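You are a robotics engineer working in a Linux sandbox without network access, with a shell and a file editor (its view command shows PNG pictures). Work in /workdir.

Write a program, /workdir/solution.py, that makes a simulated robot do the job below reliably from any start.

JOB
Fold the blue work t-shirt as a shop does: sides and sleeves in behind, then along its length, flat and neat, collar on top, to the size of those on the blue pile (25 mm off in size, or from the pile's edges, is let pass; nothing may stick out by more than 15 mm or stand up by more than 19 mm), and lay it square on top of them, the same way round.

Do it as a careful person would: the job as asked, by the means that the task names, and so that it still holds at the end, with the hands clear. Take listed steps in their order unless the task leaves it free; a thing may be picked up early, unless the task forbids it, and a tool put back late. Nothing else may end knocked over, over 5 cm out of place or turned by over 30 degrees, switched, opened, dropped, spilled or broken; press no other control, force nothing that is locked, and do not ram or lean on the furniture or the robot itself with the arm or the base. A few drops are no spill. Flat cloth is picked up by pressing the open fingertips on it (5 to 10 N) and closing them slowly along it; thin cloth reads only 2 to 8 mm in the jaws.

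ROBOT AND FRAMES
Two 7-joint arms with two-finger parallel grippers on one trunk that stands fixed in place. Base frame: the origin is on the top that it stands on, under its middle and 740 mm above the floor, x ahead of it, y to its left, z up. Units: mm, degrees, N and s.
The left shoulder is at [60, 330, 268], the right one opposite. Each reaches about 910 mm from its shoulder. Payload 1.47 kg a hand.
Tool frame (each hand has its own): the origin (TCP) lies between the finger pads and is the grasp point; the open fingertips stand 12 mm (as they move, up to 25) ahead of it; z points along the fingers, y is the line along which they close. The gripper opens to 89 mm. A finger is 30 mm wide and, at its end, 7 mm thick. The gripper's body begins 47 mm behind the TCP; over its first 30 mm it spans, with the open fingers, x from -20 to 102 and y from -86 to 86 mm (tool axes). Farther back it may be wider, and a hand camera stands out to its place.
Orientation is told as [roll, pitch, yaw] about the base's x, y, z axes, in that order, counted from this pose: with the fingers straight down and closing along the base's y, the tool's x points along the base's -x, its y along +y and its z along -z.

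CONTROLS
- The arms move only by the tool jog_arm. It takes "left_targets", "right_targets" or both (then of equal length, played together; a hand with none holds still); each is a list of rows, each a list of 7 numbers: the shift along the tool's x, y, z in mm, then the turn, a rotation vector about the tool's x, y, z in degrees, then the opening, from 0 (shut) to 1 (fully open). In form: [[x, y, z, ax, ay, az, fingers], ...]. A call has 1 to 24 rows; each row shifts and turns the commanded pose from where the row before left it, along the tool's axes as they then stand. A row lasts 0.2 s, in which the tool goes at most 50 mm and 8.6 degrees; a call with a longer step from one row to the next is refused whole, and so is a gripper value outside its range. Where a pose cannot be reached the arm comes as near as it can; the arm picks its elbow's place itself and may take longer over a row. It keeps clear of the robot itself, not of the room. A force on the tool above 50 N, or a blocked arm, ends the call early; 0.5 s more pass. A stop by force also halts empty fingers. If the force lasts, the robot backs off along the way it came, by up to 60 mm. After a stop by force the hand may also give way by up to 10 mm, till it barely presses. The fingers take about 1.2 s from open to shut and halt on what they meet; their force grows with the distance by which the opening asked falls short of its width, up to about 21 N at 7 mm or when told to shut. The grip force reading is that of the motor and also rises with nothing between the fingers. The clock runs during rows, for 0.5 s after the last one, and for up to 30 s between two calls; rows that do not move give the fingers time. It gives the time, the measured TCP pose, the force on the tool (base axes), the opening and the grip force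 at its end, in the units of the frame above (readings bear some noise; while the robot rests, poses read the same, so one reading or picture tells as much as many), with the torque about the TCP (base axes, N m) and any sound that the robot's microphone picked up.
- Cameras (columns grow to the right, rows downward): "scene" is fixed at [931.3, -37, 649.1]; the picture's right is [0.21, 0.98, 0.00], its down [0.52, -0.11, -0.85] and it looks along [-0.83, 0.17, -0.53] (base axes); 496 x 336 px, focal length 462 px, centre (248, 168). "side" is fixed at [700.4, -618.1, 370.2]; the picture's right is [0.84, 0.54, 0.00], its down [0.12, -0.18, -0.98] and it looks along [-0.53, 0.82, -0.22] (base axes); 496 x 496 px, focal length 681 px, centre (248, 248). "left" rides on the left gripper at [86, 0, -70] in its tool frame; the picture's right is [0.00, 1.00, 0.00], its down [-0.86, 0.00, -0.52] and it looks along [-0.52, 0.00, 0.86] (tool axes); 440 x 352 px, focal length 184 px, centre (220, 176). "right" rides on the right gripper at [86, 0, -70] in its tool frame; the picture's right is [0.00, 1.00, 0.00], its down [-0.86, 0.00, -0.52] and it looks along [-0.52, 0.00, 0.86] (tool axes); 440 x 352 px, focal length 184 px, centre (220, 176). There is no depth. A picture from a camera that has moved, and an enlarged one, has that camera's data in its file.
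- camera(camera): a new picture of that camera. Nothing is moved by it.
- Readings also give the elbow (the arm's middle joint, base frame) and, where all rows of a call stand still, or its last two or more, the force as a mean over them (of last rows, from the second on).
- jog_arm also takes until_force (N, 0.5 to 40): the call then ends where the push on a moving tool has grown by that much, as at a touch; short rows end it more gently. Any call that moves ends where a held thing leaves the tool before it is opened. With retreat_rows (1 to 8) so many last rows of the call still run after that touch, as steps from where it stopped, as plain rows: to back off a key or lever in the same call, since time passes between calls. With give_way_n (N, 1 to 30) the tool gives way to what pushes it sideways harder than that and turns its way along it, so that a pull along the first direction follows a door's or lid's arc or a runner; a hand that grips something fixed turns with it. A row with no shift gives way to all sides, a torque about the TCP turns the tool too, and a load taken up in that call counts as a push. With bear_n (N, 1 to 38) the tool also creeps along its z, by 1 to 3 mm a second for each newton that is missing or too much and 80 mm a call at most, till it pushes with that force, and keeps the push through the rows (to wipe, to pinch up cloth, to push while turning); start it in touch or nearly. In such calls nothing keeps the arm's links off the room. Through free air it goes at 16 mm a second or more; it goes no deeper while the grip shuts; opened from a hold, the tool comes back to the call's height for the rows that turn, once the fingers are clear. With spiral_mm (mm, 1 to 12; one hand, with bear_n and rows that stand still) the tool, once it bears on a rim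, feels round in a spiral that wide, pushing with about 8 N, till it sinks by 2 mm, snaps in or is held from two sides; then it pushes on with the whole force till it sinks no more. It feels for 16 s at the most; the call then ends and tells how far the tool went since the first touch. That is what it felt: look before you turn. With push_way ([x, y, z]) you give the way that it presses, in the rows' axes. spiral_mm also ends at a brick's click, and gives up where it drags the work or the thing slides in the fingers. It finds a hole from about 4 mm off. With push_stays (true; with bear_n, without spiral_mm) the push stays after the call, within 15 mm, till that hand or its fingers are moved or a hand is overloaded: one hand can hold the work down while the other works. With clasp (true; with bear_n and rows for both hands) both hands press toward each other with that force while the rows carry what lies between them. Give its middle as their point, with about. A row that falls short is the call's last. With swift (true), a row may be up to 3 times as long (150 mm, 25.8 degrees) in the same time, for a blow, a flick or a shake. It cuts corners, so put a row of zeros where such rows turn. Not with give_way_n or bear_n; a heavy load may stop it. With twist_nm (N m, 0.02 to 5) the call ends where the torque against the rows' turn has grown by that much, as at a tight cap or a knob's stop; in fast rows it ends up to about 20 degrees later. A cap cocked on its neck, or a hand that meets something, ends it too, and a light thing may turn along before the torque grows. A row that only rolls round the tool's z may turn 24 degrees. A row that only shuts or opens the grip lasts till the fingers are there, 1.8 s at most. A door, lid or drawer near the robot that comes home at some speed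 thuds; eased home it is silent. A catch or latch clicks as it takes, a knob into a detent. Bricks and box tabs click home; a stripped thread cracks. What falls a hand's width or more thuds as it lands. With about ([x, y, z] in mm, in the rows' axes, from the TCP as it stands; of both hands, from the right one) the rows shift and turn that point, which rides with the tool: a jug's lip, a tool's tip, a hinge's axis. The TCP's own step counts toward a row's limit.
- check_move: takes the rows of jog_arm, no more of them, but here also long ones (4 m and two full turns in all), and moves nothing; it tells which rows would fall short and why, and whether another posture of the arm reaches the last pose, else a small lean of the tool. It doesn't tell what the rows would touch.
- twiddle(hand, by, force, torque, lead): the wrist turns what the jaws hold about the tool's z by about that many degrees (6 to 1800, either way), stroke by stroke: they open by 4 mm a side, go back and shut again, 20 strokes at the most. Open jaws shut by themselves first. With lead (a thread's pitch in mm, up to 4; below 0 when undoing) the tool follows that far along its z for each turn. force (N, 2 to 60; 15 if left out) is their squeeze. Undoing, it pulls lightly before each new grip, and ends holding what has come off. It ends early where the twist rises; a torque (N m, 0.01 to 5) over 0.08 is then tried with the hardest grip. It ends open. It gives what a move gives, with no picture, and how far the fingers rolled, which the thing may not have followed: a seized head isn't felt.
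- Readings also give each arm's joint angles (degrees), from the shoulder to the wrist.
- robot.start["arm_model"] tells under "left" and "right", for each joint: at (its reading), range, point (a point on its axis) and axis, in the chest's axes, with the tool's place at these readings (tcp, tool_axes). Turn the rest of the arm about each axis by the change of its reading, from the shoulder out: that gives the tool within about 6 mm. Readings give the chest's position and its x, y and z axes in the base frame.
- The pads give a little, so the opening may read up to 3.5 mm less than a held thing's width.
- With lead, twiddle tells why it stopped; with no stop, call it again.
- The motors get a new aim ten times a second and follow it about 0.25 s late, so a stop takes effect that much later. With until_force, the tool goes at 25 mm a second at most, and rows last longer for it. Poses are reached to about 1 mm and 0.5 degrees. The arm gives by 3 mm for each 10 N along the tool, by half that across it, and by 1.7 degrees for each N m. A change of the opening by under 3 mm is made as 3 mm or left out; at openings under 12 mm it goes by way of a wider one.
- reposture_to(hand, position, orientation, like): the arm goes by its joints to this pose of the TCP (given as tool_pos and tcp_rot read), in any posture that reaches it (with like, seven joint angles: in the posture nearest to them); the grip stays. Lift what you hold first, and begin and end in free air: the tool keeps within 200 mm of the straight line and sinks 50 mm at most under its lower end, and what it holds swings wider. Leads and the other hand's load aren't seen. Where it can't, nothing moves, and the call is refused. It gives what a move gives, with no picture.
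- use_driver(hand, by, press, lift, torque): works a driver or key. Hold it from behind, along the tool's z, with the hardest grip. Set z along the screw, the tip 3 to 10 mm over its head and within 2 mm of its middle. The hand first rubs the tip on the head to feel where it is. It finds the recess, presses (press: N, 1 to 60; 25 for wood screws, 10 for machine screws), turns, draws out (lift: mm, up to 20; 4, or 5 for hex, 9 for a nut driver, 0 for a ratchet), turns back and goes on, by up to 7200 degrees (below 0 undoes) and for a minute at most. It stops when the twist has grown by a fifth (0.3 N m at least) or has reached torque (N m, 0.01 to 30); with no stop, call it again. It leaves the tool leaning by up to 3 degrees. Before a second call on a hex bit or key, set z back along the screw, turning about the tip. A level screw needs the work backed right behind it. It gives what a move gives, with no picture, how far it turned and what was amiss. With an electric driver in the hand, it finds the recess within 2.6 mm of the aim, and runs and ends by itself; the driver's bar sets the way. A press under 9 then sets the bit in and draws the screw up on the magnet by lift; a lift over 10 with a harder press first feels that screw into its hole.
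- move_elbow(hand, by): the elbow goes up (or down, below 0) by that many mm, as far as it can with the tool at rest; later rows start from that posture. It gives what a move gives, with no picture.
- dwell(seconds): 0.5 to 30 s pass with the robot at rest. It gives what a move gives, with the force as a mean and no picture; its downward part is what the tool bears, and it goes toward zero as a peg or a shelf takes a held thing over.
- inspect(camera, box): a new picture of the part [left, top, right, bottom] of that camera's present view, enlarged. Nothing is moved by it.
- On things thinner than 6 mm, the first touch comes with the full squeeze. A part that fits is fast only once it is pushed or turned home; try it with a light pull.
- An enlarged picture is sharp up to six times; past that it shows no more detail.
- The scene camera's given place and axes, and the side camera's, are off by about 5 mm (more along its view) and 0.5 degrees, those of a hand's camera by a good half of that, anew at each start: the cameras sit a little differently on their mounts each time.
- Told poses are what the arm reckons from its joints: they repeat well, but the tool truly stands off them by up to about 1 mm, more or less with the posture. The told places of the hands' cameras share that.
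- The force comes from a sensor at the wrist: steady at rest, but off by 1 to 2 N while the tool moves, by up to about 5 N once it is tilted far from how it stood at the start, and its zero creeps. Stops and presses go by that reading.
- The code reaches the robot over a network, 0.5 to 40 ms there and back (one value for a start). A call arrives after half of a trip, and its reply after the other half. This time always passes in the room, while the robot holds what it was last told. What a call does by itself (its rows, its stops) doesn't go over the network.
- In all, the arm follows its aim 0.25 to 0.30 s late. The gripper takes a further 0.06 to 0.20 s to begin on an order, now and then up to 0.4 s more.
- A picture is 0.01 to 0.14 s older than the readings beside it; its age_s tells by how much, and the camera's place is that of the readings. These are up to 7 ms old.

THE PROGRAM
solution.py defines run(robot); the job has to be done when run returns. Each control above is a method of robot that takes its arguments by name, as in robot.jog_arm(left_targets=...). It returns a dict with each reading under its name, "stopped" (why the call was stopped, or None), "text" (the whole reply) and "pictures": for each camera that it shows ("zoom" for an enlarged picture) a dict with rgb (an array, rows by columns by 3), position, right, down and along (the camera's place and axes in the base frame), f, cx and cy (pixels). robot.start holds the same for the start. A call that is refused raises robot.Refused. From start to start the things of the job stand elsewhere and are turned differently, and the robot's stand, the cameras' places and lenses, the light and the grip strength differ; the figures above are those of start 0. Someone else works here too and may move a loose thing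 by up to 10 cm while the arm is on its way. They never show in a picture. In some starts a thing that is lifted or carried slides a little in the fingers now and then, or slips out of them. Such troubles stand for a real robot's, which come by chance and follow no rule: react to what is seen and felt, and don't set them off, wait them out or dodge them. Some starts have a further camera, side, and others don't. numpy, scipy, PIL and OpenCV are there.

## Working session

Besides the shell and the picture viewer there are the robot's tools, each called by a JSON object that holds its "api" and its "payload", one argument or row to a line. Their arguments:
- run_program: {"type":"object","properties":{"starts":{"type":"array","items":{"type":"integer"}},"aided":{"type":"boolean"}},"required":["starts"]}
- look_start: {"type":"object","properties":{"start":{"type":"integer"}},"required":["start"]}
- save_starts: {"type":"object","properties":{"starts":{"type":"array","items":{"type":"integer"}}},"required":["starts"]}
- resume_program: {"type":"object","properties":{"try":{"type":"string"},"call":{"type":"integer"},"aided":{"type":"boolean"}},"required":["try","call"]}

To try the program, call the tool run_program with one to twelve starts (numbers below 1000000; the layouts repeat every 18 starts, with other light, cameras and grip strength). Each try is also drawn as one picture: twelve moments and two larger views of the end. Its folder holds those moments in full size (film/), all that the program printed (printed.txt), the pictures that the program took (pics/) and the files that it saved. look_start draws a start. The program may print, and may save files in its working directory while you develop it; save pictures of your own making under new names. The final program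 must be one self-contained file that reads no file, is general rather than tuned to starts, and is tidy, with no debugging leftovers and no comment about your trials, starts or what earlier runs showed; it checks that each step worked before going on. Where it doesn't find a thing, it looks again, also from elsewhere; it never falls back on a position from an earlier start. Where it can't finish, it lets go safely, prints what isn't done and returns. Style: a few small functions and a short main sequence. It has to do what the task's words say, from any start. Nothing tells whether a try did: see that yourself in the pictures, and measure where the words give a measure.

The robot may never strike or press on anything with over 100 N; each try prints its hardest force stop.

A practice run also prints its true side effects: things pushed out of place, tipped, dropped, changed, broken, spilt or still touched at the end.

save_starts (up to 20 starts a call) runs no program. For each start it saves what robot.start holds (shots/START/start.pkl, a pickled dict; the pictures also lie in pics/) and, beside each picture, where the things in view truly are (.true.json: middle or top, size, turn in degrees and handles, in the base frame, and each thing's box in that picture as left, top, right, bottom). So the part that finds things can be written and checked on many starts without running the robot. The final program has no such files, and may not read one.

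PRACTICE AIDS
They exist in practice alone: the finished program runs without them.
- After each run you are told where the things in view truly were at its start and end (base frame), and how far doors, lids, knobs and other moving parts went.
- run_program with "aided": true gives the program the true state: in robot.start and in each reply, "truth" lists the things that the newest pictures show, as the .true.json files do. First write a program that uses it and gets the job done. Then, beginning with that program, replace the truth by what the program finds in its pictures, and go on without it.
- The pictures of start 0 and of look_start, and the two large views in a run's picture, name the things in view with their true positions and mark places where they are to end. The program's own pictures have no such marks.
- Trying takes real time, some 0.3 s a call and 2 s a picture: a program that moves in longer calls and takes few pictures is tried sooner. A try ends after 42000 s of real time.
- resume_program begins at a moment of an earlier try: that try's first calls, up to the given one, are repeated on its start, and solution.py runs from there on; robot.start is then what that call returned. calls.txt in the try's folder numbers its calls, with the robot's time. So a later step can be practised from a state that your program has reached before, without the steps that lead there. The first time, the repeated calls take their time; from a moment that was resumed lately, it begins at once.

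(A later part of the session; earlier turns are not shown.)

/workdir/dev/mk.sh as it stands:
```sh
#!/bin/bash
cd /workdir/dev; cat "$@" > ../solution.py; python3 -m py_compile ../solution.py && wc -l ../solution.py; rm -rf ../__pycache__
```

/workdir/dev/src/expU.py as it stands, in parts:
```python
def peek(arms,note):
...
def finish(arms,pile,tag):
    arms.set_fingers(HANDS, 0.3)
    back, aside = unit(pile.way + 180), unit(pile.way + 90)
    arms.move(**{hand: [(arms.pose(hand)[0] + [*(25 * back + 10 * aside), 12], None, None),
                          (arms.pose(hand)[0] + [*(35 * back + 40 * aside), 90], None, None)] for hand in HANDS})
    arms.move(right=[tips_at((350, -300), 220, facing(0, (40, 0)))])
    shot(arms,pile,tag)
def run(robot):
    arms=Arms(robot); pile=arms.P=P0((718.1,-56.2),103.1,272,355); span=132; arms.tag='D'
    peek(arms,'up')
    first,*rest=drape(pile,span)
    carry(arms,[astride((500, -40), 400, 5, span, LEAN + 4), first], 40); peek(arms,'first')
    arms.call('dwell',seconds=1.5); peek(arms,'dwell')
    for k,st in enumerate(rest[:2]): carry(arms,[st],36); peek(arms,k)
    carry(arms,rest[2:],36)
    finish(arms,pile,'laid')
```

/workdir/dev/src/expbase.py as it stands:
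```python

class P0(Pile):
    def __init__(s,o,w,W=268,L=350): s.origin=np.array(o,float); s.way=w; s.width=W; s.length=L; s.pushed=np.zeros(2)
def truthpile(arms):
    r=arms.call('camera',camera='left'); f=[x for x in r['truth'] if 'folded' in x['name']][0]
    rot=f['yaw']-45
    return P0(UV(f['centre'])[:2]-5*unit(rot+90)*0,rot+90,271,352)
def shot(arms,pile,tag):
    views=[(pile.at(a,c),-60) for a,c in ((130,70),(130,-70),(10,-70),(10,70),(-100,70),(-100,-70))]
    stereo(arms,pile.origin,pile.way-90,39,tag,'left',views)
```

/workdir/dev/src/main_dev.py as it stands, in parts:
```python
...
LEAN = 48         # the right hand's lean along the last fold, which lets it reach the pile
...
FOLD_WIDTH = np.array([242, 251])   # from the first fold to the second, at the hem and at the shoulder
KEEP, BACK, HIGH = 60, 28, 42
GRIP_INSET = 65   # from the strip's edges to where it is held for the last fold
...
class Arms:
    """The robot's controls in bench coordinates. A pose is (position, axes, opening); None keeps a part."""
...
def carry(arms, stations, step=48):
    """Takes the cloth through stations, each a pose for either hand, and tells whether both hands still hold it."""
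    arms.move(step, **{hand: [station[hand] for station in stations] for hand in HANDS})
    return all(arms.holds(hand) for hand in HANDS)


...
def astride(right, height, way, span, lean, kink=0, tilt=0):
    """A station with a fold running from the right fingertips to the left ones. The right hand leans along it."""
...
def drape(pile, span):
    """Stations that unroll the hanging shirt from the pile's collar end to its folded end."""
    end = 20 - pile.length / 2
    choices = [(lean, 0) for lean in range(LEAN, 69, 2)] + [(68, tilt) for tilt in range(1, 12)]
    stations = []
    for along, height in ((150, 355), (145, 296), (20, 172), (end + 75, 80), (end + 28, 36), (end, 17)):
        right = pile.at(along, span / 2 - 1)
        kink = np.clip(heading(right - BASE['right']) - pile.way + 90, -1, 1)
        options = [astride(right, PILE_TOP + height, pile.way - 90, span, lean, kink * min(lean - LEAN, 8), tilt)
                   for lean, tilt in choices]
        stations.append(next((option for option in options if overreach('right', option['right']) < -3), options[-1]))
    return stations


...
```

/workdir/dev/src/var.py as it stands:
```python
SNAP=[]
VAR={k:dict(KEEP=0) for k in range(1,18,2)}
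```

View /workdir/dev/o.png

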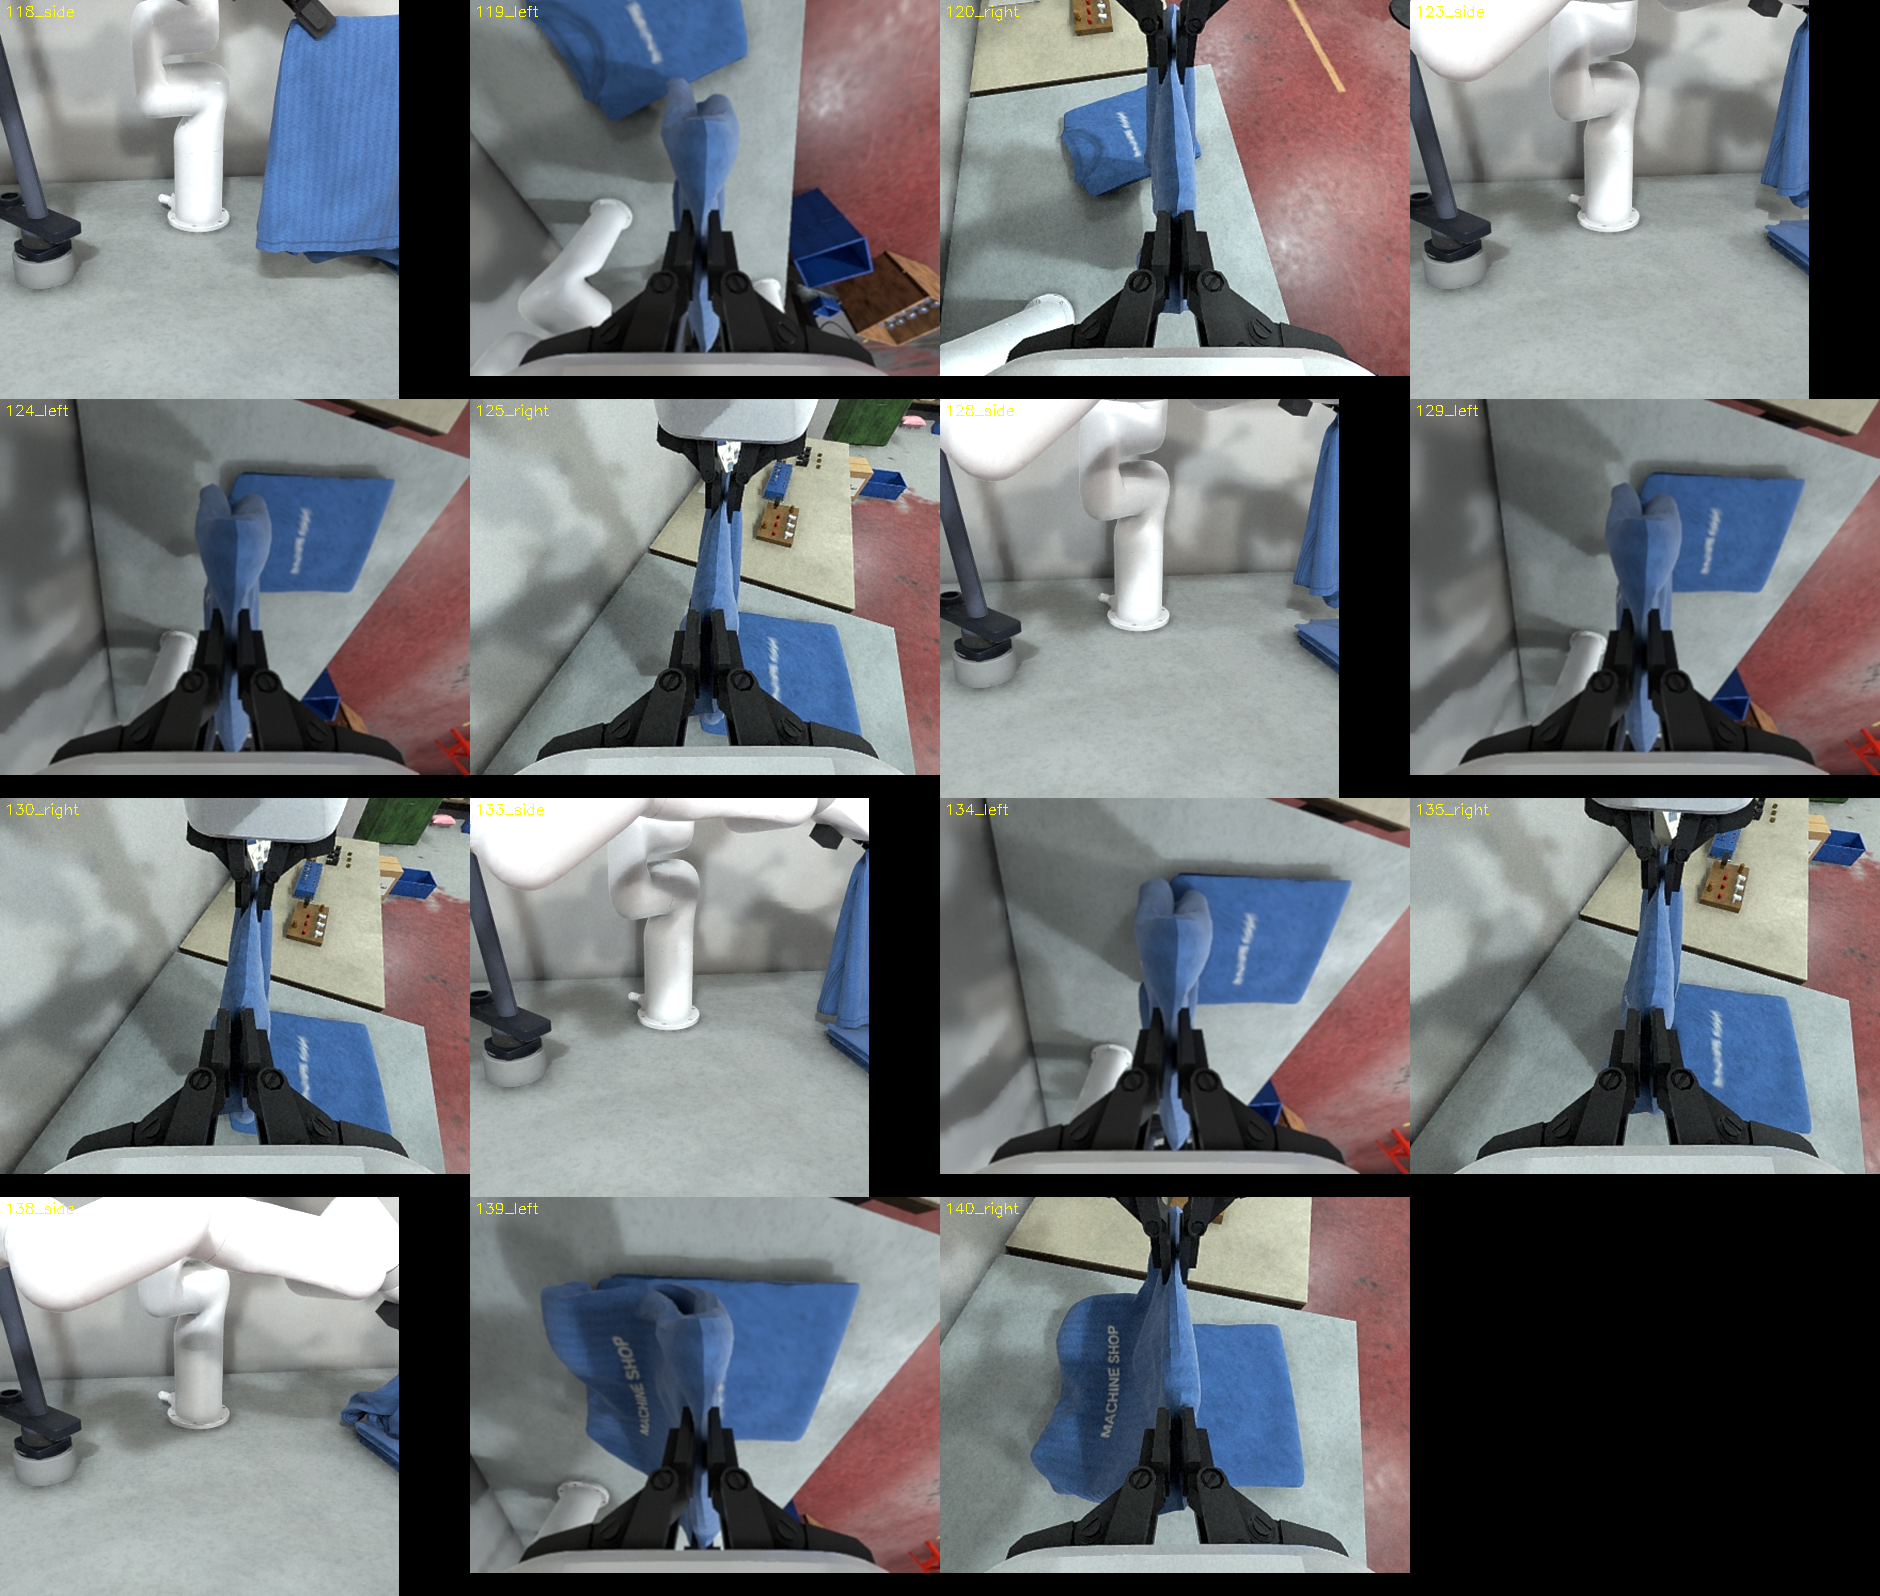

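```bash
cd /workdir/dev; python3 - <<'E'
p='src/main_dev.py'; s=open(p).read()
def rep(a,b):
    global s
    assert s.count(a)==1,(s.count(a),a); s=s.replace(a,b)
rep("in ((150, 355), (145, 296), (20, 172),","in (*LAND, (20, 172),")
rep("KEEP, BACK, HIGH = 60, 28, 42","KEEP, BACK, HIGH = 0, 28, 42\nLAND = ((150, 355), (145, 296))")
open(p,'w').write(s)
s=open('src/expU.py').read()
s=s[:s.index('def run(')]+'''def run(robot):
    global LAND
    arms=Arms(robot); pile=arms.P=P0((718.1,-56.2),103.1,272,355); span=132; arms.tag='D'
    LAND=((170,355),(185,325),(145,296))
    first,*rest=drape(pile,span)
    carry(arms,[astride((500, -40), 400, 5, span, LEAN + 4), first], 40)
    carry(arms,rest[:3],36); peek(arms,'mid')
    carry(arms,rest[3:],36)
    finish(arms,pile,'laid')
'''
open('src/expU.py','w').write(s)
E
./mk.sh src/main_dev.py src/wrap.py src/var.py src/expbase.py src/expU.py
```

```text
863 ../solution.py
```

{"api": "resume_program", "payload": {
  "try": "030_start268",
  "call": 92,
  "aided": true
}}

```text
start 268: the program ran to its end; ended at 202 s after 23 calls; force stops 0; side effects: none; picture: runs/032_start268/film.png
truly, at the start (base frame, mm): blue work t-shirt middle [278.0, 27.0, 17.0], its own corners (two of the hem, then the upper outer ends) [[257.0, -177.0, 2.0], [300.0, 2.0, 6.0], [302.0, -80.0, 1.0], [83.0, -173.0, 3.0]], the middle of its top edge [78.0, 42.0, 6.0], 29% lying open; folded blue t-shirt middle [534.0, 442.0, 29.0], turned 61.0 degrees; folded blue t-shirt middle [529.0, 438.0, 9.0], turned 58.0 degrees
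truly, at the end (base frame, mm): blue work t-shirt middle [556.0, 460.0, 54.0], its own corners (two of the hem, then the upper outer ends) [[399.0, 457.0, 46.0], [467.0, 576.0, 43.0], [469.0, 506.0, 63.0], [464.0, 503.0, 51.0]], the middle of its top edge [402.0, 547.0, 41.0], 28% lying open; folded blue t-shirt middle [543.0, 468.0, 29.0], turned 58.0 degrees; folded blue t-shirt middle [540.0, 469.0, 9.0], turned 56.0 degrees
```

```bash
cd /workdir/dev; grep -E 'PEEK|   T |DRAPE' ../runs/032_start268/log.txt | cut -c1-230; python3 me.py 32 laid; python3 hm.py 31,32 laid
```

```text
DRAPE span 132 [(66, -7), (64, -7), (58, -7), (48, -16), (48, -20), (48, -12), (48, -6)]
PEEK mid
   T own [(176, 76, 3), (173, -55, 5), (148, 4, 5), (136, 10, 4)] neck (207, -1, -35) corners [(2, -119, 123), (215, -124, -36), (210, 105, -15), (9, 120, 130)]
268  W290 [-146,144] L385 [-196,189] | -130/138 -129/137 -130/140 -141/143 -144/139 | fold -195 -192 -188 | (137,-165) (123,167) (-146,118) (-114,-182) (-8,161) top 49
31/268 laid top 41 med 29 p99 44  (-92,87,3) (57,110,5) (-0,91,33) (-15,92,8) (13,149,2)
32/268 laid top 49 med 29 p99 53  (-86,116,7) (51,122,4) (-7,83,24) (-12,86,12) (-8,161,2)
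```

View /workdir/dev/o.png

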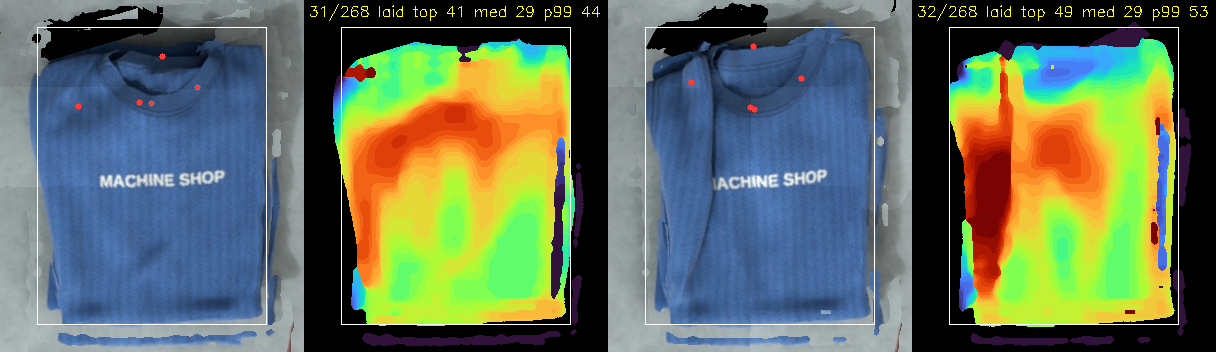

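```bash
cd /workdir/dev && cp final_028.py ../solution.py && cat mk.sh && cat src/main.py
```

```text
#!/bin/bash
cd /workdir/dev; cat "$@" > ../solution.py; python3 -m py_compile ../solution.py && wc -l ../solution.py; rm -rf ../__pycache__
"""Folds the blue t-shirt as a shop does and lays it on the blue pile.

The shirt is drawn flat over the bench's front edge, face up. Each side is lifted along its fold line and laid
down on its own sleeve. The strip is then lifted across its middle and draped onto the pile, collar on top.
All places are in bench coordinates: u along the bench, v toward the wall, z up from its top.
"""
from contextlib import suppress

import cv2
import numpy as np
from scipy import ndimage
from scipy.spatial.transform import Rotation

HANDS = ('left', 'right')
BENCH = Rotation.from_euler('z', 45, degrees=True).as_matrix()   # the bench's axes in the base frame
DOWN = np.diag([-1., 1., -1.])
BASE = {'left': np.array([276., 191.]), 'right': np.array([-191., -276.])}
PLACES = np.dstack(np.meshgrid(np.arange(-200., 1060, 2), np.arange(-354., 260, 2)))   # the top, every 2 mm
CAMERA = np.array([86., 0., -70.])   # a hand's camera in its tool frame
TIP = 25          # how far the shut fingertips stand ahead of the TCP
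PILE_TOP = 39
CLOTH_TOP = 8
LEAN = 48         # the right hand's lean along the last fold, which lets it reach the pile
SIDE = 240        # from the shirt's middle to its side seams
SLEEVE = 345      # and to its sleeves' ends
TWO_LAYERS, FOUR_LAYERS = 3.25, 5.4   # the least that the jaws read on so much cloth
TAUT, STIFFNESS = 1.4, 0.05   # the pull (N) that straightens a fold line, and its growth per mm of stretch
FOLD_WIDTH = np.array([242, 251])   # from the first fold to the second, at the hem and at the shoulder
GRIP_INSET = 65   # from the strip's edges to where it is held for the last fold


class Trouble(Exception):
    """A step did not work."""


class Missed(Trouble):
    """A step did not get hold of the cloth, and can be begun again."""


# ---------------------------------------------------------------- geometry

def unit(degrees):
    return np.array([np.cos(np.radians(degrees)), np.sin(np.radians(degrees))])


def heading(way):
    return np.degrees(np.arctan2(way[1], way[0]))


def wrap(degrees):
    return (degrees + 180) % 360 - 180


def facing(yaw, lean=(0, 0)):
    """Tool axes: fingers down with the camera toward yaw, then leant by so many degrees toward u and v."""
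    tilt = Rotation.from_rotvec([lean[1], -lean[0], 0], degrees=True)
    return (tilt * Rotation.from_euler('z', yaw + 180, degrees=True)).as_matrix() @ DOWN


def tips_at(place, height, axes, opening=None):
    """The pose that has the fingertips at a place and height."""
    return np.array([*place, height], float) - TIP * axes[:, 2], axes, opening


def apart(pose, other):
    """How far two poses are from each other, with a degree counted as a millimetre."""
    return np.linalg.norm(pose[0] - other[0]) + np.degrees(Rotation.from_matrix(pose[1].T @ other[1]).magnitude())


def waypoints(now, ways, step):
    """Each hand's straight way through its poses, cut into rows that the hands play together."""
    paths = {hand: [now[hand]] for hand in ways}
    for goals in zip(*ways.values()):
        legs = {}
        for hand, goal in zip(ways, goals):
            first = paths[hand][-1]
            position, axes, opening = [old if new is None else new for old, new in zip(first, goal)]
            legs[hand] = first, position - first[0], Rotation.from_matrix(first[1].T @ axes).as_rotvec(True), opening
        count = max(max(1, np.linalg.norm(shift) / step, np.linalg.norm(turn) / 8.4) for _, shift, turn, _ in legs.values())
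        for hand, ((position, axes, opening), shift, turn, final) in legs.items():
            paths[hand] += [(position + share * shift, axes @ Rotation.from_rotvec(share * turn, True).as_matrix(),
                             np.interp(share, [0, 1], [opening, final]))
                            for share in np.linspace(0, 1, int(np.ceil(count - 1e-6)) + 1)[1:]]
    return paths


def rows_along(path):
    return [[*(axes.T @ (goal[0] - position)), *Rotation.from_matrix(axes.T @ goal[1]).as_rotvec(True), goal[2]]
            for (position, axes, _), goal in zip(path, path[1:])]


def overreach(hand, pose):
    """By how much a pose lies beyond the stretched arm."""
    fingers = pose[1][:, 2]
    wrist = pose[0] - 269 * fingers - [*BASE[hand], 268]
    along = wrist @ fingers
    return np.hypot(along, np.linalg.norm(wrist - along * fingers) - 76) - 625


def back_lean(hand, place, way):
    """The lean against `way` that keeps a wrist off its own shoulder, with the fingertips at a place."""
    for lean in range(4, 26):
        if np.linalg.norm(place + (269 + TIP) * unit(lean)[1] * unit(way) - BASE[hand]) > 220:
            break
    return -lean * unit(way)


# ---------------------------------------------------------------- the arms

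class Chain:
    """One arm's kinematics."""

    def __init__(self, start, hand):
        model, chest = start['arm_model'][hand], np.array(start['chest position'])
        self.at = np.array(model['at'])
        self.points = (model['point'] + chest) @ BENCH
        self.axes = np.array(model['axis']) @ BENCH
        self.tcp = (model['tcp'] + chest) @ BENCH
        self.tool = BENCH.T @ np.array(model['tool_axes']).T

    def forward(self, angles):
        """The tool's position and axes, and each joint's point and axis."""
        turn, shift, points, axes = np.eye(3), np.zeros(3), [], []
        for point, axis, angle in zip(self.points, self.axes, np.radians(angles - self.at)):
            points.append(turn @ point + shift)
            axes.append(turn @ axis)
            turn = turn @ cv2.Rodrigues(axis * angle)[0]
            shift = points[-1] - turn @ point
        return turn @ self.tcp + shift, turn @ self.tool, np.array(points), np.array(axes)

    def solve(self, position, tool, angles):
        """Joint angles for a pose, with the third joint left as given."""
        angles, free = np.array(angles, float), np.arange(7) != 2
        for _ in range(80):
            at, turn, points, axes = self.forward(angles)
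            error = np.r_[(position - at) / 250, cv2.Rodrigues(tool @ turn.T)[0].ravel()]
            jacobian = np.vstack([np.cross(axes, at - points).T / 250, axes.T]) * free
            change = np.degrees(jacobian.T @ np.linalg.solve(jacobian @ jacobian.T + 0.002 * np.eye(6), error))
            angles += change / max(1, np.abs(change).max() / 15)
            if np.abs(change).max() < 0.05:
                break
        return angles


class Arms:
    """The robot's controls in bench coordinates. A pose is (position, axes, opening); None keeps a part."""

    def __init__(self, robot):
        self.robot = robot
        self.state = robot.start
        self.opening = {hand: 1. for hand in HANDS}
        self.chain = {hand: Chain(robot.start, hand) for hand in HANDS}

    def call(self, control, **arguments):
        reply = getattr(self.robot, control)(**arguments)
        if 'left_tool_pos' in reply:
            self.state = reply
        return reply

    def pose(self, hand):
        turn = Rotation.from_euler('xyz', self.state[hand + '_tcp_rot'], degrees=True).as_matrix()
        return BENCH.T @ self.state[hand + '_tool_pos'], BENCH.T @ turn @ DOWN, self.opening[hand]

    def tips(self, hand):
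        position, axes, _ = self.pose(hand)
        return position + TIP * axes[:, 2]

    def holds(self, hand, thickness=1.5):
        return self.opening[hand] == 0 and self.state[hand + '_gripper_width'] > thickness

    def tension(self):
        """The pull in the cloth between the two hands."""
        line = BENCH @ (self.tips('left') - self.tips('right'))
        return np.subtract(self.state['right_wrist_force'], self.state['left_wrist_force']) @ line / np.linalg.norm(line) / 2

    def play(self, rows, **options):
        """Plays rows for one hand or both, and tells whether they ran to their end."""
        reply = self.call('jog_arm', **{hand + '_targets': np.array(rows[hand], float).tolist() for hand in rows}, **options)
        self.opening.update({hand: rows[hand][-1][6] for hand in rows})
        if reply['stopped'] and 'left the tool' not in reply['stopped']:
            raise Trouble(reply['stopped'])
        return not reply['stopped'] and 'short by' not in reply['text']

    def move(self, step=48, **ways):
        """Takes the hands through their lists of poses together, passing by any that are just out of reach."""
        while any(ways.values()):
            paths = waypoints({hand: self.pose(hand) for hand in ways}, ways, step)
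            played = min(24, len(next(iter(paths.values()))) - 1)
            if not self.play({hand: rows_along(path[:played + 1]) for hand, path in paths.items()}):
                misses = [max(apart(self.pose(hand), paths[hand][row + 1]) for hand in ways) for row in range(played)]
                if min(misses) > 45:
                    raise Missed('a hand cannot get to where it is needed')
                played = 1 + int(np.argmin(misses))
            ways = {hand: path[played + 1:] for hand, path in paths.items()}

    def set_fingers(self, hands, opening):
        self.play({hand: [[0, 0, 0, 0, 0, 0, opening]] for hand in hands})

    def reposture(self, hand, pose, swivel=0):
        """Goes to a pose by the joints, ending with the elbow up and the wrist unwound."""
        position, axes = pose[:2]
        bearing = heading(position[:2] - BASE[hand])
        side = -1 if hand == 'left' else 1
        roll = wrap(bearing - heading(axes[:, 1]) - 90)
        guess = [side * (bearing + 45) - swivel, 0, swivel, 110, 0, 60, side * roll]
        try:
            reply = self.call('reposture_to', hand=hand, position=(BENCH @ position).tolist(),
                              orientation=Rotation.from_matrix(BENCH @ axes @ DOWN).as_euler('xyz', degrees=True).tolist(),
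                              like=self.chain[hand].solve(position, axes, guess).tolist())
        except self.robot.Refused:
            return self.move(**{hand: [(position, axes, None)]})
        if reply['stopped']:
            raise Trouble(reply['stopped'])

    def top_view(self, hand, level):
        """The colour that a hand's camera sees at each of PLACES, for what lies at that level; black out of view."""
        picture = self.call('camera', camera=hand)['pictures'][hand]
        rays = np.dstack([PLACES, np.full(PLACES.shape[:2], level)]) @ BENCH.T - picture['position']
        scale = picture['f'] / np.maximum(rays @ picture['along'], 1)
        column = picture['cx'] - 0.5 + scale * (rays @ picture['right'])
        row = picture['cy'] - 0.5 + scale * (rays @ picture['down'])
        above_fingers = picture['rgb'][:int(picture['cy']) + 32].astype(np.float32) + 1
        return cv2.remap(above_fingers, column.astype(np.float32), row.astype(np.float32), cv2.INTER_LINEAR)

    def look(self, hand, place, height, level):
        """A top view from right above a place."""
        yaw = {'left': -75, 'right': 100}[hand]
        axes = facing(yaw, 31 * unit(yaw))
        self.reposture(hand, (np.array([*place, height]) - axes @ CAMERA, axes))
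        return self.top_view(hand, level)


# ---------------------------------------------------------------- seeing

def is_blue(colours):
    red, blue = colours[..., 0], colours[..., 2]
    return blue - red > 0.16 * (blue + red + 40)


def largest(mask):
    """The largest patch of a mask, with its holes filled."""
    labels, _ = ndimage.label(ndimage.binary_opening(mask, iterations=2))
    return ndimage.binary_fill_holes(labels == 1 + np.argmax(np.bincount(labels.ravel(), minlength=2)[1:]))


class Shape:
    """A patch seen from above, measured from an origin: along `way`, toward its collar, and across, to the left."""

    def __init__(self, mask, origin=None, way=0):
        self.mask, self.points, self.origin, self.way = mask, PLACES[mask], origin, way

    def at(self, along, across):
        return self.origin + along * unit(self.way) + across * unit(self.way + 90)

    def local(self, places):
        return (places - self.origin) @ unit(self.way), (places - self.origin) @ unit(self.way + 90)

    @staticmethod
    def outermost(sign, values, others, lanes):
        found = [(sign * values[np.abs(others - lane) < 3]).max(initial=-np.inf) for lane in np.ravel(lanes)]
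        if not np.isfinite(found).all():
            raise Trouble('the cloth does not have the outline that it should')
        return sign * np.reshape(found, np.shape(lanes))

    def end(self, sign, across):
        """How far along it the collar end (1) or the other end (-1) lies."""
        return self.outermost(sign, *self.local(self.points), across)

    def side(self, sign, along):
        """How far across it the left (1) or the right (-1) edge lies."""
        return self.outermost(sign, *self.local(self.points)[::-1], along)

    def edge(self, sign, first, last):
        """How far across it a stretch of the left (1) or the right (-1) edge lies."""
        return np.median(self.side(sign, np.linspace(first, last, 21)))

    def align(self, signs, first, last):
        """Turns `way` to run with a stretch of one edge or both."""
        along = np.linspace(first, last, 25)
        edges = [np.column_stack([along, self.side(sign, along)]).astype(np.float32) for sign in signs]
        self.way += np.mean([heading(cv2.fitLine(edge, cv2.DIST_HUBER, 2, 0.01, 0.001)[:2, 0]) for edge in edges])


class Pile(Shape):
    """The pile, measured from its middle. Once its size is known, the far side and the folded end place it."""

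    def __init__(self, colours, known):
        super().__init__(largest(is_blue(colours) & (PLACES[..., 0] > 415)), way=90)
        if len(self.points) < 15000:
            raise Trouble('the pile is not in view')
        self.origin = self.points[self.points[:, 0] > self.points[:, 0].max() - 260].mean(0)
        for _ in range(2):
            self.align([-1], -100, 80)
        far_way = self.way
        if known:
            self.way += known.flare
        else:
            self.align([-1, 1], -120, 80)
        self.flare = self.way - far_way
        far = self.edge(-1, -120, 80)
        fold = np.median(self.end(-1, far + np.arange(40, 200, 10)))
        collar = self.end(1, far + np.arange(20, 200, 4))
        self.width = known.width if known else self.edge(1, -120, 80) - far
        self.length = known.length if known else collar.max() - fold
        self.origin = self.at(fold + self.length / 2, far + self.width / 2)
        self.pushed = known.pushed if known else np.zeros(2)   # how far the robot has slid and turned it
        if not (240 < self.width < 310 and 310 < self.length < 390 and abs(collar.max() - fold - self.length) < 20):
            raise Trouble('the pile is not in view')
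        if collar[0] > collar.max() - 8:
            raise Trouble("the pile's collars do not face the wall")

    def covers(self, places, margin):
< truncated lines 316-422 >
        raise Missed('the cloth slipped out of the fingers')


def release(arms, away=(0, 0), opening=0.3):
    """Opens the fingers and draws them off the cloth."""
    arms.set_fingers(HANDS, opening)
    drawn = {hand: arms.pose(hand)[0] - 35 * arms.pose(hand)[1][:, 2] for hand in HANDS}
    arms.move(**{hand: [(drawn[hand], None, None), (drawn[hand] + [*away, 60], None, None)] for hand in HANDS})


def pat(arms, places, yaw):
    """Pats the cloth on the pile flat with the open fingertips, at each of the places."""
    poses = []
    for place in places:
        lean = next((lean for lean in range(0, 40, 2)
                     if overreach('left', tips_at(place, PILE_TOP + 73, facing(yaw, lean * unit(yaw)))) < -10), 40)
        low = 8 + 15 * unit(lean)[1]
        poses += [tips_at(place, PILE_TOP + height, facing(yaw, lean * unit(yaw)), 0.55) for height in (68, low, low, 68)]
    arms.reposture('left', poses[0])
    arms.move(left=poses)


def abreast(right, way, span, height, left_axes, right_axes, rise=0):
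    """A station with the right fingertips at a place and the left ones a span from there."""
    return {'left': tips_at(right + span * unit(way), height + rise, left_axes),
            'right': tips_at(right, height, right_axes)}


def astride(right, height, way, span, lean, kink=0, tilt=0):
    """A station with a fold running from the right fingertips to the left ones. The right hand leans along it."""
    line = Rotation.from_euler('ZY', [way, -tilt], degrees=True).as_matrix()
    left = np.array([*right, height]) + span * line[:, 0]
    swung = Rotation.from_euler('z', kink, degrees=True).as_matrix()
    poses = [tips_at(left[:2], left[2], line @ facing(0, (more, 0))) for more in range(0, 40, 2)]
    return {'left': next((pose for pose in poses if overreach('left', pose) < -10), poses[-1]),
            'right': tips_at(right, height + 12 * unit(lean)[1], swung @ line @ facing(0, (lean, 0)))}


# ---------------------------------------------------------------- the steps

def push_pile(arms, pile, travel, turn=0):
    """Slides the pile sideways, toward the right arm or (below 0) away from it, and turns it by pushing off centre."""
    sign = np.sign(travel)
    along = np.clip(14400 * np.radians(turn) / travel, -100, 100)
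    turn = np.degrees(along * travel / 14400)
    pile.pushed += travel, turn

    def pusher(share, gap, height, lean):
        way = pile.way + share * turn
        middle = pile.origin + share * travel * unit(pile.way + 90 + share * turn / 2)
        inward = way + sign * 90
        place = middle + along * unit(way) - (pile.width / 2 + 22 + gap + max(-lean, 0) / 2) * unit(inward)
        return tips_at(place, height + 15 * abs(unit(lean)[1]), facing(inward + 180, lean * unit(inward)), 0.7)
    lean = next((lean for lean in range(15, -40, -2) if overreach('left', pusher(0, 25, 0, lean)) < -5), -40)
    arms.reposture('left', pusher(0, 25, 130, lean))
    arms.move(30, left=[pusher(0, 25, 100, lean), pusher(0, 25, 0, lean)])
    arms.move(12, left=[pusher(share, 0, 0, lean) for share in (0, 0.5, 1)])
    arms.move(30, left=[pusher(1, 25, 10, lean)])
    arms.move(left=[pusher(1, 25, 140, lean)])


def crowding(pile):
    """How far the pile reaches into the room that the open shirt needs."""
    return pile.width / 2 + 5 - pile.local(np.array([[625, -280], [600, -40]]))[1].min()


def make_room(arms, _, pile):
    push_pile(arms, pile, -crowding(pile) - 10, max(pile.askew(), 0))


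def spread(arms, heap, pile):
    """Hangs the shirt by a sleeve and a hem corner beyond the bench's edge and draws it in flat, face up."""
    sleeve, hem, way = heap_corners(heap)
    crowded = np.clip(230 - np.linalg.norm(sleeve - BASE['right']), 0, 90) / 4
    spot = {'left': (sleeve, facing(way - 21, -crowded * unit(way - 21)))}
    arms.reposture('right', tips_at((80, -480), 275, facing(0)))
    approach(arms, spot, heap, pile, {'left': 20})
    pinch(arms, spot, 0.4, TWO_LAYERS, 7)
    arms.move(left=[tips_at(sleeve + 20, 100, facing(way - 36, -crowded * unit(way - 21))),
                    tips_at((max(sleeve[0], 0) + 200, min(sleeve[1] + 40, -110)), 200, facing(-75, (0, 10)))])
    arms.move(right=[tips_at(hem + (-40, -60), 140, facing(way + 44), 0.4)])
    pinch(arms, {'right': (hem, facing(way + 44))}, 0.4, TWO_LAYERS, 7)

    def station(right, way, span, height, left_yaw, right_yaw, out=0):
        right = np.array(right)
        return abreast(right, way, span, height, facing(left_yaw, (0, -out)),
                       facing(right_yaw, back_lean('right', right, 0) - (0, out)))
    lift(arms, [{'left': tips_at((400, -240), 355, facing(-77, (0, -15))),
                 'right': tips_at((80, -320), 275, facing(15, (0, -15)))},
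                station((25, -448), 0, 425, 430, -70, -20, 35)])
    arms.reposture('left', station((25, -448), 0, 535, 430, -66, -20, 35)['left'], 30)
    carry(arms, [station((10, -403), 3, 535, 175, -62, -25, 15), station((-15, -283), 11, 535, 65, -52, 0),
                 station((-45, -173), 16, 535, 35, -35, 10),
                 abreast(np.array([-87, -67]), 18, 525, 12, facing(-15, (-17, 0)), facing(0, (-8, 0)))])
    release(arms, (20, -10))


def fold_side(arms, shirt, pile, sign, lines, ends):
    """Lifts a side along its fold line, pulls the line taut, and draws it out with the hanging side trailing beneath.

    `lines` tells how far across the shirt the line lies at the hem and at the shoulder, `ends` where these go.
    """
    hems = [shirt.at(shirt.end(-1, lines[0] - 15 * sign) + inset, lines[0]) for inset in range(20, 120, 5)]
    hem = next((hem for hem in hems if np.linalg.norm(hem - BASE['right']) > 120), hems[-1])
    shoulder = shirt.at(shirt.end(1, lines[1]) - 20, lines[1])
    span, way = np.linalg.norm(shoulder - hem), heading(shoulder - hem)
    spots = {'right': (hem, facing(way, back_lean('right', hem, way))), 'left': (shoulder, facing(way))}
    approach(arms, spots, shirt, pile, {'left': 25, 'right': 0})
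    pinch(arms, spots, 0.45, TWO_LAYERS)

    starts, ends = np.array([hem, shoulder]), ends(hem, shoulder)
    outward = unit(way + 90 * sign)
    sleeve = SLEEVE - sign * lines[1]
    flap = SIDE - sign * lines[0]
    tops = np.array([0.55 * flap + 0.45 * sleeve, sleeve]) + 15

    def station(places, heights, stretch, lean, ahead=0):
        right, way = places[0] + ahead * unit(heading(places[1] - places[0])), heading(places[1] - places[0])
        left = right + np.sqrt((span + stretch) ** 2 - (heights[1] - heights[0]) ** 2) * unit(way)
        left_lean = -lean * outward + back_lean('left', left + 5 * lean * outward, way)
        right_lean = -(sign < 0) * lean * outward + back_lean('right', right + (sign < 0) * 5 * lean * outward, way)
        return {'left': tips_at(left, heights[1], facing(way, left_lean)),
                'right': tips_at(right, heights[0], facing(way - (sign > 0) * lean / 3, right_lean))}

    def slope(heights, lean, ahead, rise=0):
        heights = np.array(heights, float)
        return station(starts + np.outer(10 - heights, outward), heights + rise, 30, lean, ahead)
    lift(arms, [station(starts - 25 * outward, (60, 60), 15, 0, 3), slope(tops, 6, 3, 45)])
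    for _ in range(2):
        slack = min((TAUT - arms.tension()) / STIFFNESS, 20)
        if slack > 4:
            span += slack
            starts[0] -= slack / 2 * unit(way)
            lift(arms, [slope(tops, 6, 3, 45)])
    carry(arms, [slope((flap - 25, sleeve - 35), 10, 3), slope((45, 50), 20, 1.5),
                 station(0.4 * starts + 0.6 * ends, (20, 20), 21, 20), station(ends, (7, 7), 4, 20)])
    release(arms)


def fold_wall_side(arms, shirt, pile):
    """The side is folded in farther than it is to stay, since the later steps roll part of it out again."""
    lines = np.array([shirt.edge(1, -400, -250) - 112, 100])
    fold_side(arms, shirt, pile, 1, lines, lambda *_: np.array([[-92, -70], [513, -23]]))


def fold_front_side(arms, shirt, pile):
    """The strip is left along the bench's edge, with its collar short of where the pile is to come."""
    edges = shirt.edge(1, -420, -200), shirt.edge(1, 40, 110)
    shift = np.outer((35, 50), unit(shirt.way - 90)) - (np.clip(shirt.points[:, 0].max() - 572, 0, 25), 0)
    fold_side(arms, shirt, pile, -1, edges - FOLD_WIDTH, lambda *ends: np.maximum(ends + shift, (-92, -338)))


def drape(pile, span):
    """Stations that unroll the hanging shirt from the pile's collar end to its folded end."""
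    end = 20 - pile.length / 2
    choices = [(lean, 0) for lean in range(LEAN, 69, 2)] + [(68, tilt) for tilt in range(1, 12)]
    stations = []
    for along, height in ((150, 355), (145, 296), (20, 172), (end + 75, 80), (end + 28, 36), (end, 17)):
        right = pile.at(along, span / 2 - 1)
        kink = np.clip(heading(right - BASE['right']) - pile.way + 90, -1, 1)
        options = [astride(right, PILE_TOP + height, pile.way - 90, span, lean, kink * min(lean - LEAN, 8), tilt)
                   for lean, tilt in choices]
        stations.append(next((option for option in options if overreach('right', option['right']) < -3), options[-1]))
    return stations


def room(shirt, pile):
    """How much nearer to the right arm the shirt lets the pile come."""
    along, across = pile.local(shirt.points)
    gaps = across - pile.width / 2 - np.radians(pile.askew()) * along
    return gaps[np.abs(along) < pile.length / 2 + 20].min(initial=150) - 12


def bring_pile(arms, shirt, pile):
    push_pile(arms, pile, room(shirt, pile), pile.askew())


def lay_on_pile(arms, shirt, pile):
    """Lifts the strip across its middle, so that both halves hang down, and drapes it onto the pile."""
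    hem, shoulders = ((shirt.edge(1, *stretch) + shirt.edge(-1, *stretch)) / 2 for stretch in ((-440, -380), (50, 110)))
    shirt.way += heading((490, shoulders - hem))
    fold = shirt.end(1, np.arange(-100, 100, 4)).max() - pile.length - 17
    wall, front = (shirt.edge(sign, fold - 30, fold + 30) for sign in (1, -1))
    if shirt.at(fold, front)[1] < PLACES[..., 1].min() + 6:   # the edge lies out of view, beyond the bench's
        front = min(front, wall - 258)
    span, way = wall - front - 2 * GRIP_INSET, shirt.way - 90
    right = shirt.at(fold, wall - GRIP_INSET)
    spots = {'right': (right, facing(way, LEAN * unit(way))), 'left': (right + span * unit(way), facing(way))}
    arms.reposture('left', tips_at((540, -200), 200, facing(way)), -50)
    approach(arms, spots, shirt, pile, {'left': 0, 'right': 10}, 70)
    pinch(arms, spots, 0.7, FOUR_LAYERS)

    span += 2
    first, *rest = drape(pile, span)
    lift(arms, [astride(right + (5, -5), 50, way + 3, span, LEAN), astride(right + (20, -15), 130, way + 16, span, LEAN),
                astride(right + (70, -10), 260, way + 35, span, LEAN), astride((400, -130), 400, -10, span, LEAN)], 40)
    if not carry(arms, [astride((500, -40), 400, 5, span, LEAN + 4), first], 40):
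        raise Trouble('the shirt slipped out of the fingers on its way to the pile')
    carry(arms, rest, 36)
    arms.set_fingers(HANDS, 0.3)
    back, aside = unit(pile.way + 180), unit(pile.way + 90)
    arms.move(**{hand: [(arms.pose(hand)[0] + [*(25 * back + 10 * aside), 12], None, None),
                          (arms.pose(hand)[0] + [*(35 * back + 40 * aside), 90], None, None)] for hand in HANDS})
    arms.move(right=[tips_at((350, -300), 220, facing(0, (40, 0)))])


def flatten(arms, pile):
    """Pats the folded shirt flat: first in three lanes, then on its two side folds."""
    lane, edge = np.linspace(125, -160, 7), (100, 75, 5, -20, -90, -115, -145)
    pat(arms, [pile.at(along, across) for across, order in ((0, 1), (84, -1), (-84, 1)) for along in lane[::order]],
        pile.way - 180)
    pat(arms, [pile.at(along, sign * (116 + along / 20)) for sign in (1, -1) for along in edge[::sign]], pile.way - 90)


# ---------------------------------------------------------------- the job

def next_step(shirt, pile):
    """What has to be done next, by how the shirt and the pile lie."""
    if is_heap(shirt):
        return make_room if crowding(pile) > 5 else spread
    lanes = np.linspace(-400, 100, 26)
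    wall, front = shirt.side(1, lanes), shirt.side(-1, lanes)
    if np.median(wall) > 180:
        return fold_wall_side
    if wall.min() < 60 or wall.max() > 180:
        raise Trouble("the shirt's side toward the wall is not folded straight")
    if np.percentile(wall - front, 90) > 297:
        return fold_front_side
    return bring_pile if room(shirt, pile) > 12 else lay_on_pile


def let_go(arms):
    """Puts down what the hands hold and takes them clear."""
    with suppress(Trouble):
        arms.move(**{hand: [tips_at(np.clip(arms.tips(hand)[:2], (-60, -300), (900, -100)), 70, arms.pose(hand)[1])]
                     for hand in HANDS if arms.holds(hand)})
    release(arms)


def fold_and_lay(arms):
    """Looks and does the next step, till the shirt is on the pile. A step that has not worked comes up again."""
    pile, tried = None, []
    while True:
        pile = find_pile(arms, pile)
        shirt = find_shirt(arms, pile)
        step = next_step(shirt, pile)
        tried.append(step)
        if tried.count(step) > 3:
            raise Trouble(f'the step {step.__name__} does not succeed')
        try:
            step(arms, shirt, pile)
            if step is lay_on_pile:
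                return pile
        except Missed:
            let_go(arms)


def see_stack(arms, pile):
    """The outline of the pile with the shirt on it, along and across the pile, and the middle and way of the print."""
    colours = arms.look('left', pile.at(120, 0), 500, PILE_TOP + 12)
    mask = largest(is_blue(colours) & pile.covers(PLACES, 250))
    if mask.sum() < 15000:
        raise Trouble('the pile is not in view')
    return np.array(pile.local(PLACES[mask])), *find_print(colours, mask)


def put_pile_back(arms, pile, outline):
    """Undoes the robot's own pushes, as far as they matter."""
    travel, turn = -pile.pushed
    if abs(travel) > 25:
        push_pile(arms, pile, travel, turn)
        if abs(see_stack(arms, pile)[0][1].mean() - outline[1].mean() - travel) > 35:
            raise Trouble('the pile is not back in its place')


def run(robot):
    arms = Arms(robot)
    try:
        pile = fold_and_lay(arms)
        flatten(arms, pile)
        outline, middle, way = see_stack(arms, pile)
        overhang = (np.abs(outline).max(1) - (pile.length / 2, pile.width / 2)).max()
        if overhang > 25:
            print(f"Not done: the shirt overhangs the pile's edge by {overhang:.0f} mm")
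        if middle is None or pile.local(middle)[0] < -40 or abs(wrap(2 * (way - pile.way))) > 30:
            print('Not done: the shirt does not lie face up and square with the pile')
        put_pile_back(arms, pile, outline)
    except (Trouble, robot.Refused) as trouble:
        print('Not done:', trouble)
        with suppress(Trouble, robot.Refused):
            let_go(arms)
```

```bash
cd /workdir/dev && diff src/main.py src/main_dev.py; cat src/var.py; cat fs.py; cat ends.py | head -40
```

```text
28a29,30
> KEEP, BACK, HIGH = 0, 28, 42
> LAND = ((150, 355), (145, 296))
554,555c556,557
<     carry(arms, [slope((flap - 25, sleeve - 35), 10, 3), slope((45, 50), 20, 1.5),
<                  station(0.4 * starts + 0.6 * ends, (20, 20), 21, 20), station(ends, (7, 7), 4, 20)])
---
>     carry(arms, [slope((flap - 25, sleeve - 35), 10, 3), *([slope((KEEP, KEEP + 10), 20, 1.5)] if KEEP else []),
>                  station(ends - BACK * outward, (HIGH, HIGH + 5), 25, 20), station(ends, (7, 7), 4, 20)])
577c579
<     for along, height in ((150, 355), (145, 296), (20, 172), (end + 75, 80), (end + 28, 36), (end, 17)):
---
>     for along, height in (*LAND, (20, 172), (end + 75, 80), (end + 28, 36), (end, 17)):
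SNAP=[]
VAR={k:dict(KEEP=0) for k in range(1,18,2)}
"""fs.py run: outline of the finished stack from the program's own last picture, in the true pile's frame"""
from v import *
from ends import END
from scipy import ndimage
ims=[];names=[]
for r in sorted(glob.glob(f'/workdir/runs/{int(sys.argv[1]):03d}_*'),key=lambda r:int(r.split('start')[-1])):
    s=int(r.split('start')[-1]); p=load(sorted(glob.glob(r+'/pics/*left.png'))[-1])
    (x,y,t),mid,K=END[s]; c=UV(np.array([x,y],float))[:2]; pile=(*c,t-45); a=np.radians(t-45)
    loc=lambda q:(lambda d:(round(d@(np.cos(a),np.sin(a))),round(d@(-np.sin(a),np.cos(a)))))(UV(np.array(q,float))[:2]-c)
    col=pileview(dict(p,rgb=p['rgb'].astype(np.float32)),pile,50,1.,(220,240),False)
    X,Y=np.meshgrid(np.arange(-220,220,1.),np.arange(240,-240,-1.))
    blue=(col[...,2]-col[...,0])>.16*(col[...,2]+col[...,0]+40)
    lab,_=ndimage.label(ndimage.binary_opening(blue,iterations=3)); m=ndimage.binary_fill_holes(lab==1+np.argmax(np.bincount(lab.ravel())[1:]))
    x,y=X[m],Y[m]
    o=f"{s} W{x.max()-x.min():.0f} [{x.min():.0f},{x.max():.0f}] L{y.max()-y.min():.0f} [{y.min():.0f},{y.max():.0f}] |"
    for yy in (-155,-90,-20,50,110):
        k=np.abs(y-yy)<3; o+=f" {x[k].min():.0f}/{x[k].max():.0f}"
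    print(o,'| mid',loc(mid),*[loc(k) for k in K])
    im=np.clip(col*1.3,0,255).astype(np.uint8); cv2.rectangle(im,(220-143,240-186),(220+143,240+186),(255,255,255),1); ims.append(im); names.append(str(s))
sheet(ims,4,440,names=names,asp=480/440,gain=1)
# start: top slab (x, y, turn), work middle, hem corners, sleeve corners, neck
END={
246:((641,459,32),(648,452),[(563,530),(632,577),(550,517),(605,546),(568,615)]),
247:((598,528,46),(617,518),[(465,564),(549,615),(512,561),(616,612),(497,635)]),
248:((614,479,49),(624,467),[(514,519),(630,604),(539,507),(551,546),(497,591)]),
249:((586,506,48),(586,496),[(471,516),(524,608),(480,536),(521,578),(464,629)]),
250:((542,458,58),(554,454),[(442,488),(464,550),(447,441),(456,517),(432,553)]),
251:((570,517,50),(584,513),[(439,526),(536,645),(474,532),(525,586),(450,640)]),
252:((557,461,57),(575,450),[(476,475),(505,560),(478,473),(481,470),(422,553)]),
253:((598,478,58),(605,465),[(443,451),(520,569),(510,471),(512,535),(476,578)]),
254:((626,471,50),(631,461),[(487,465),(583,582),(518,490),(567,550),(498,581)]),
255:((630,482,48),(634,477),[(497,520),(579,602),(519,483),(551,518),(522,601)]),
256:((579,441,55),(592,437),[(434,458),(505,559),(498,436),(523,526),(461,548)]),
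257:((586,508,33),(587,496),[(474,573),(560,624),(505,567),(551,602),(486,644)]),
}
```

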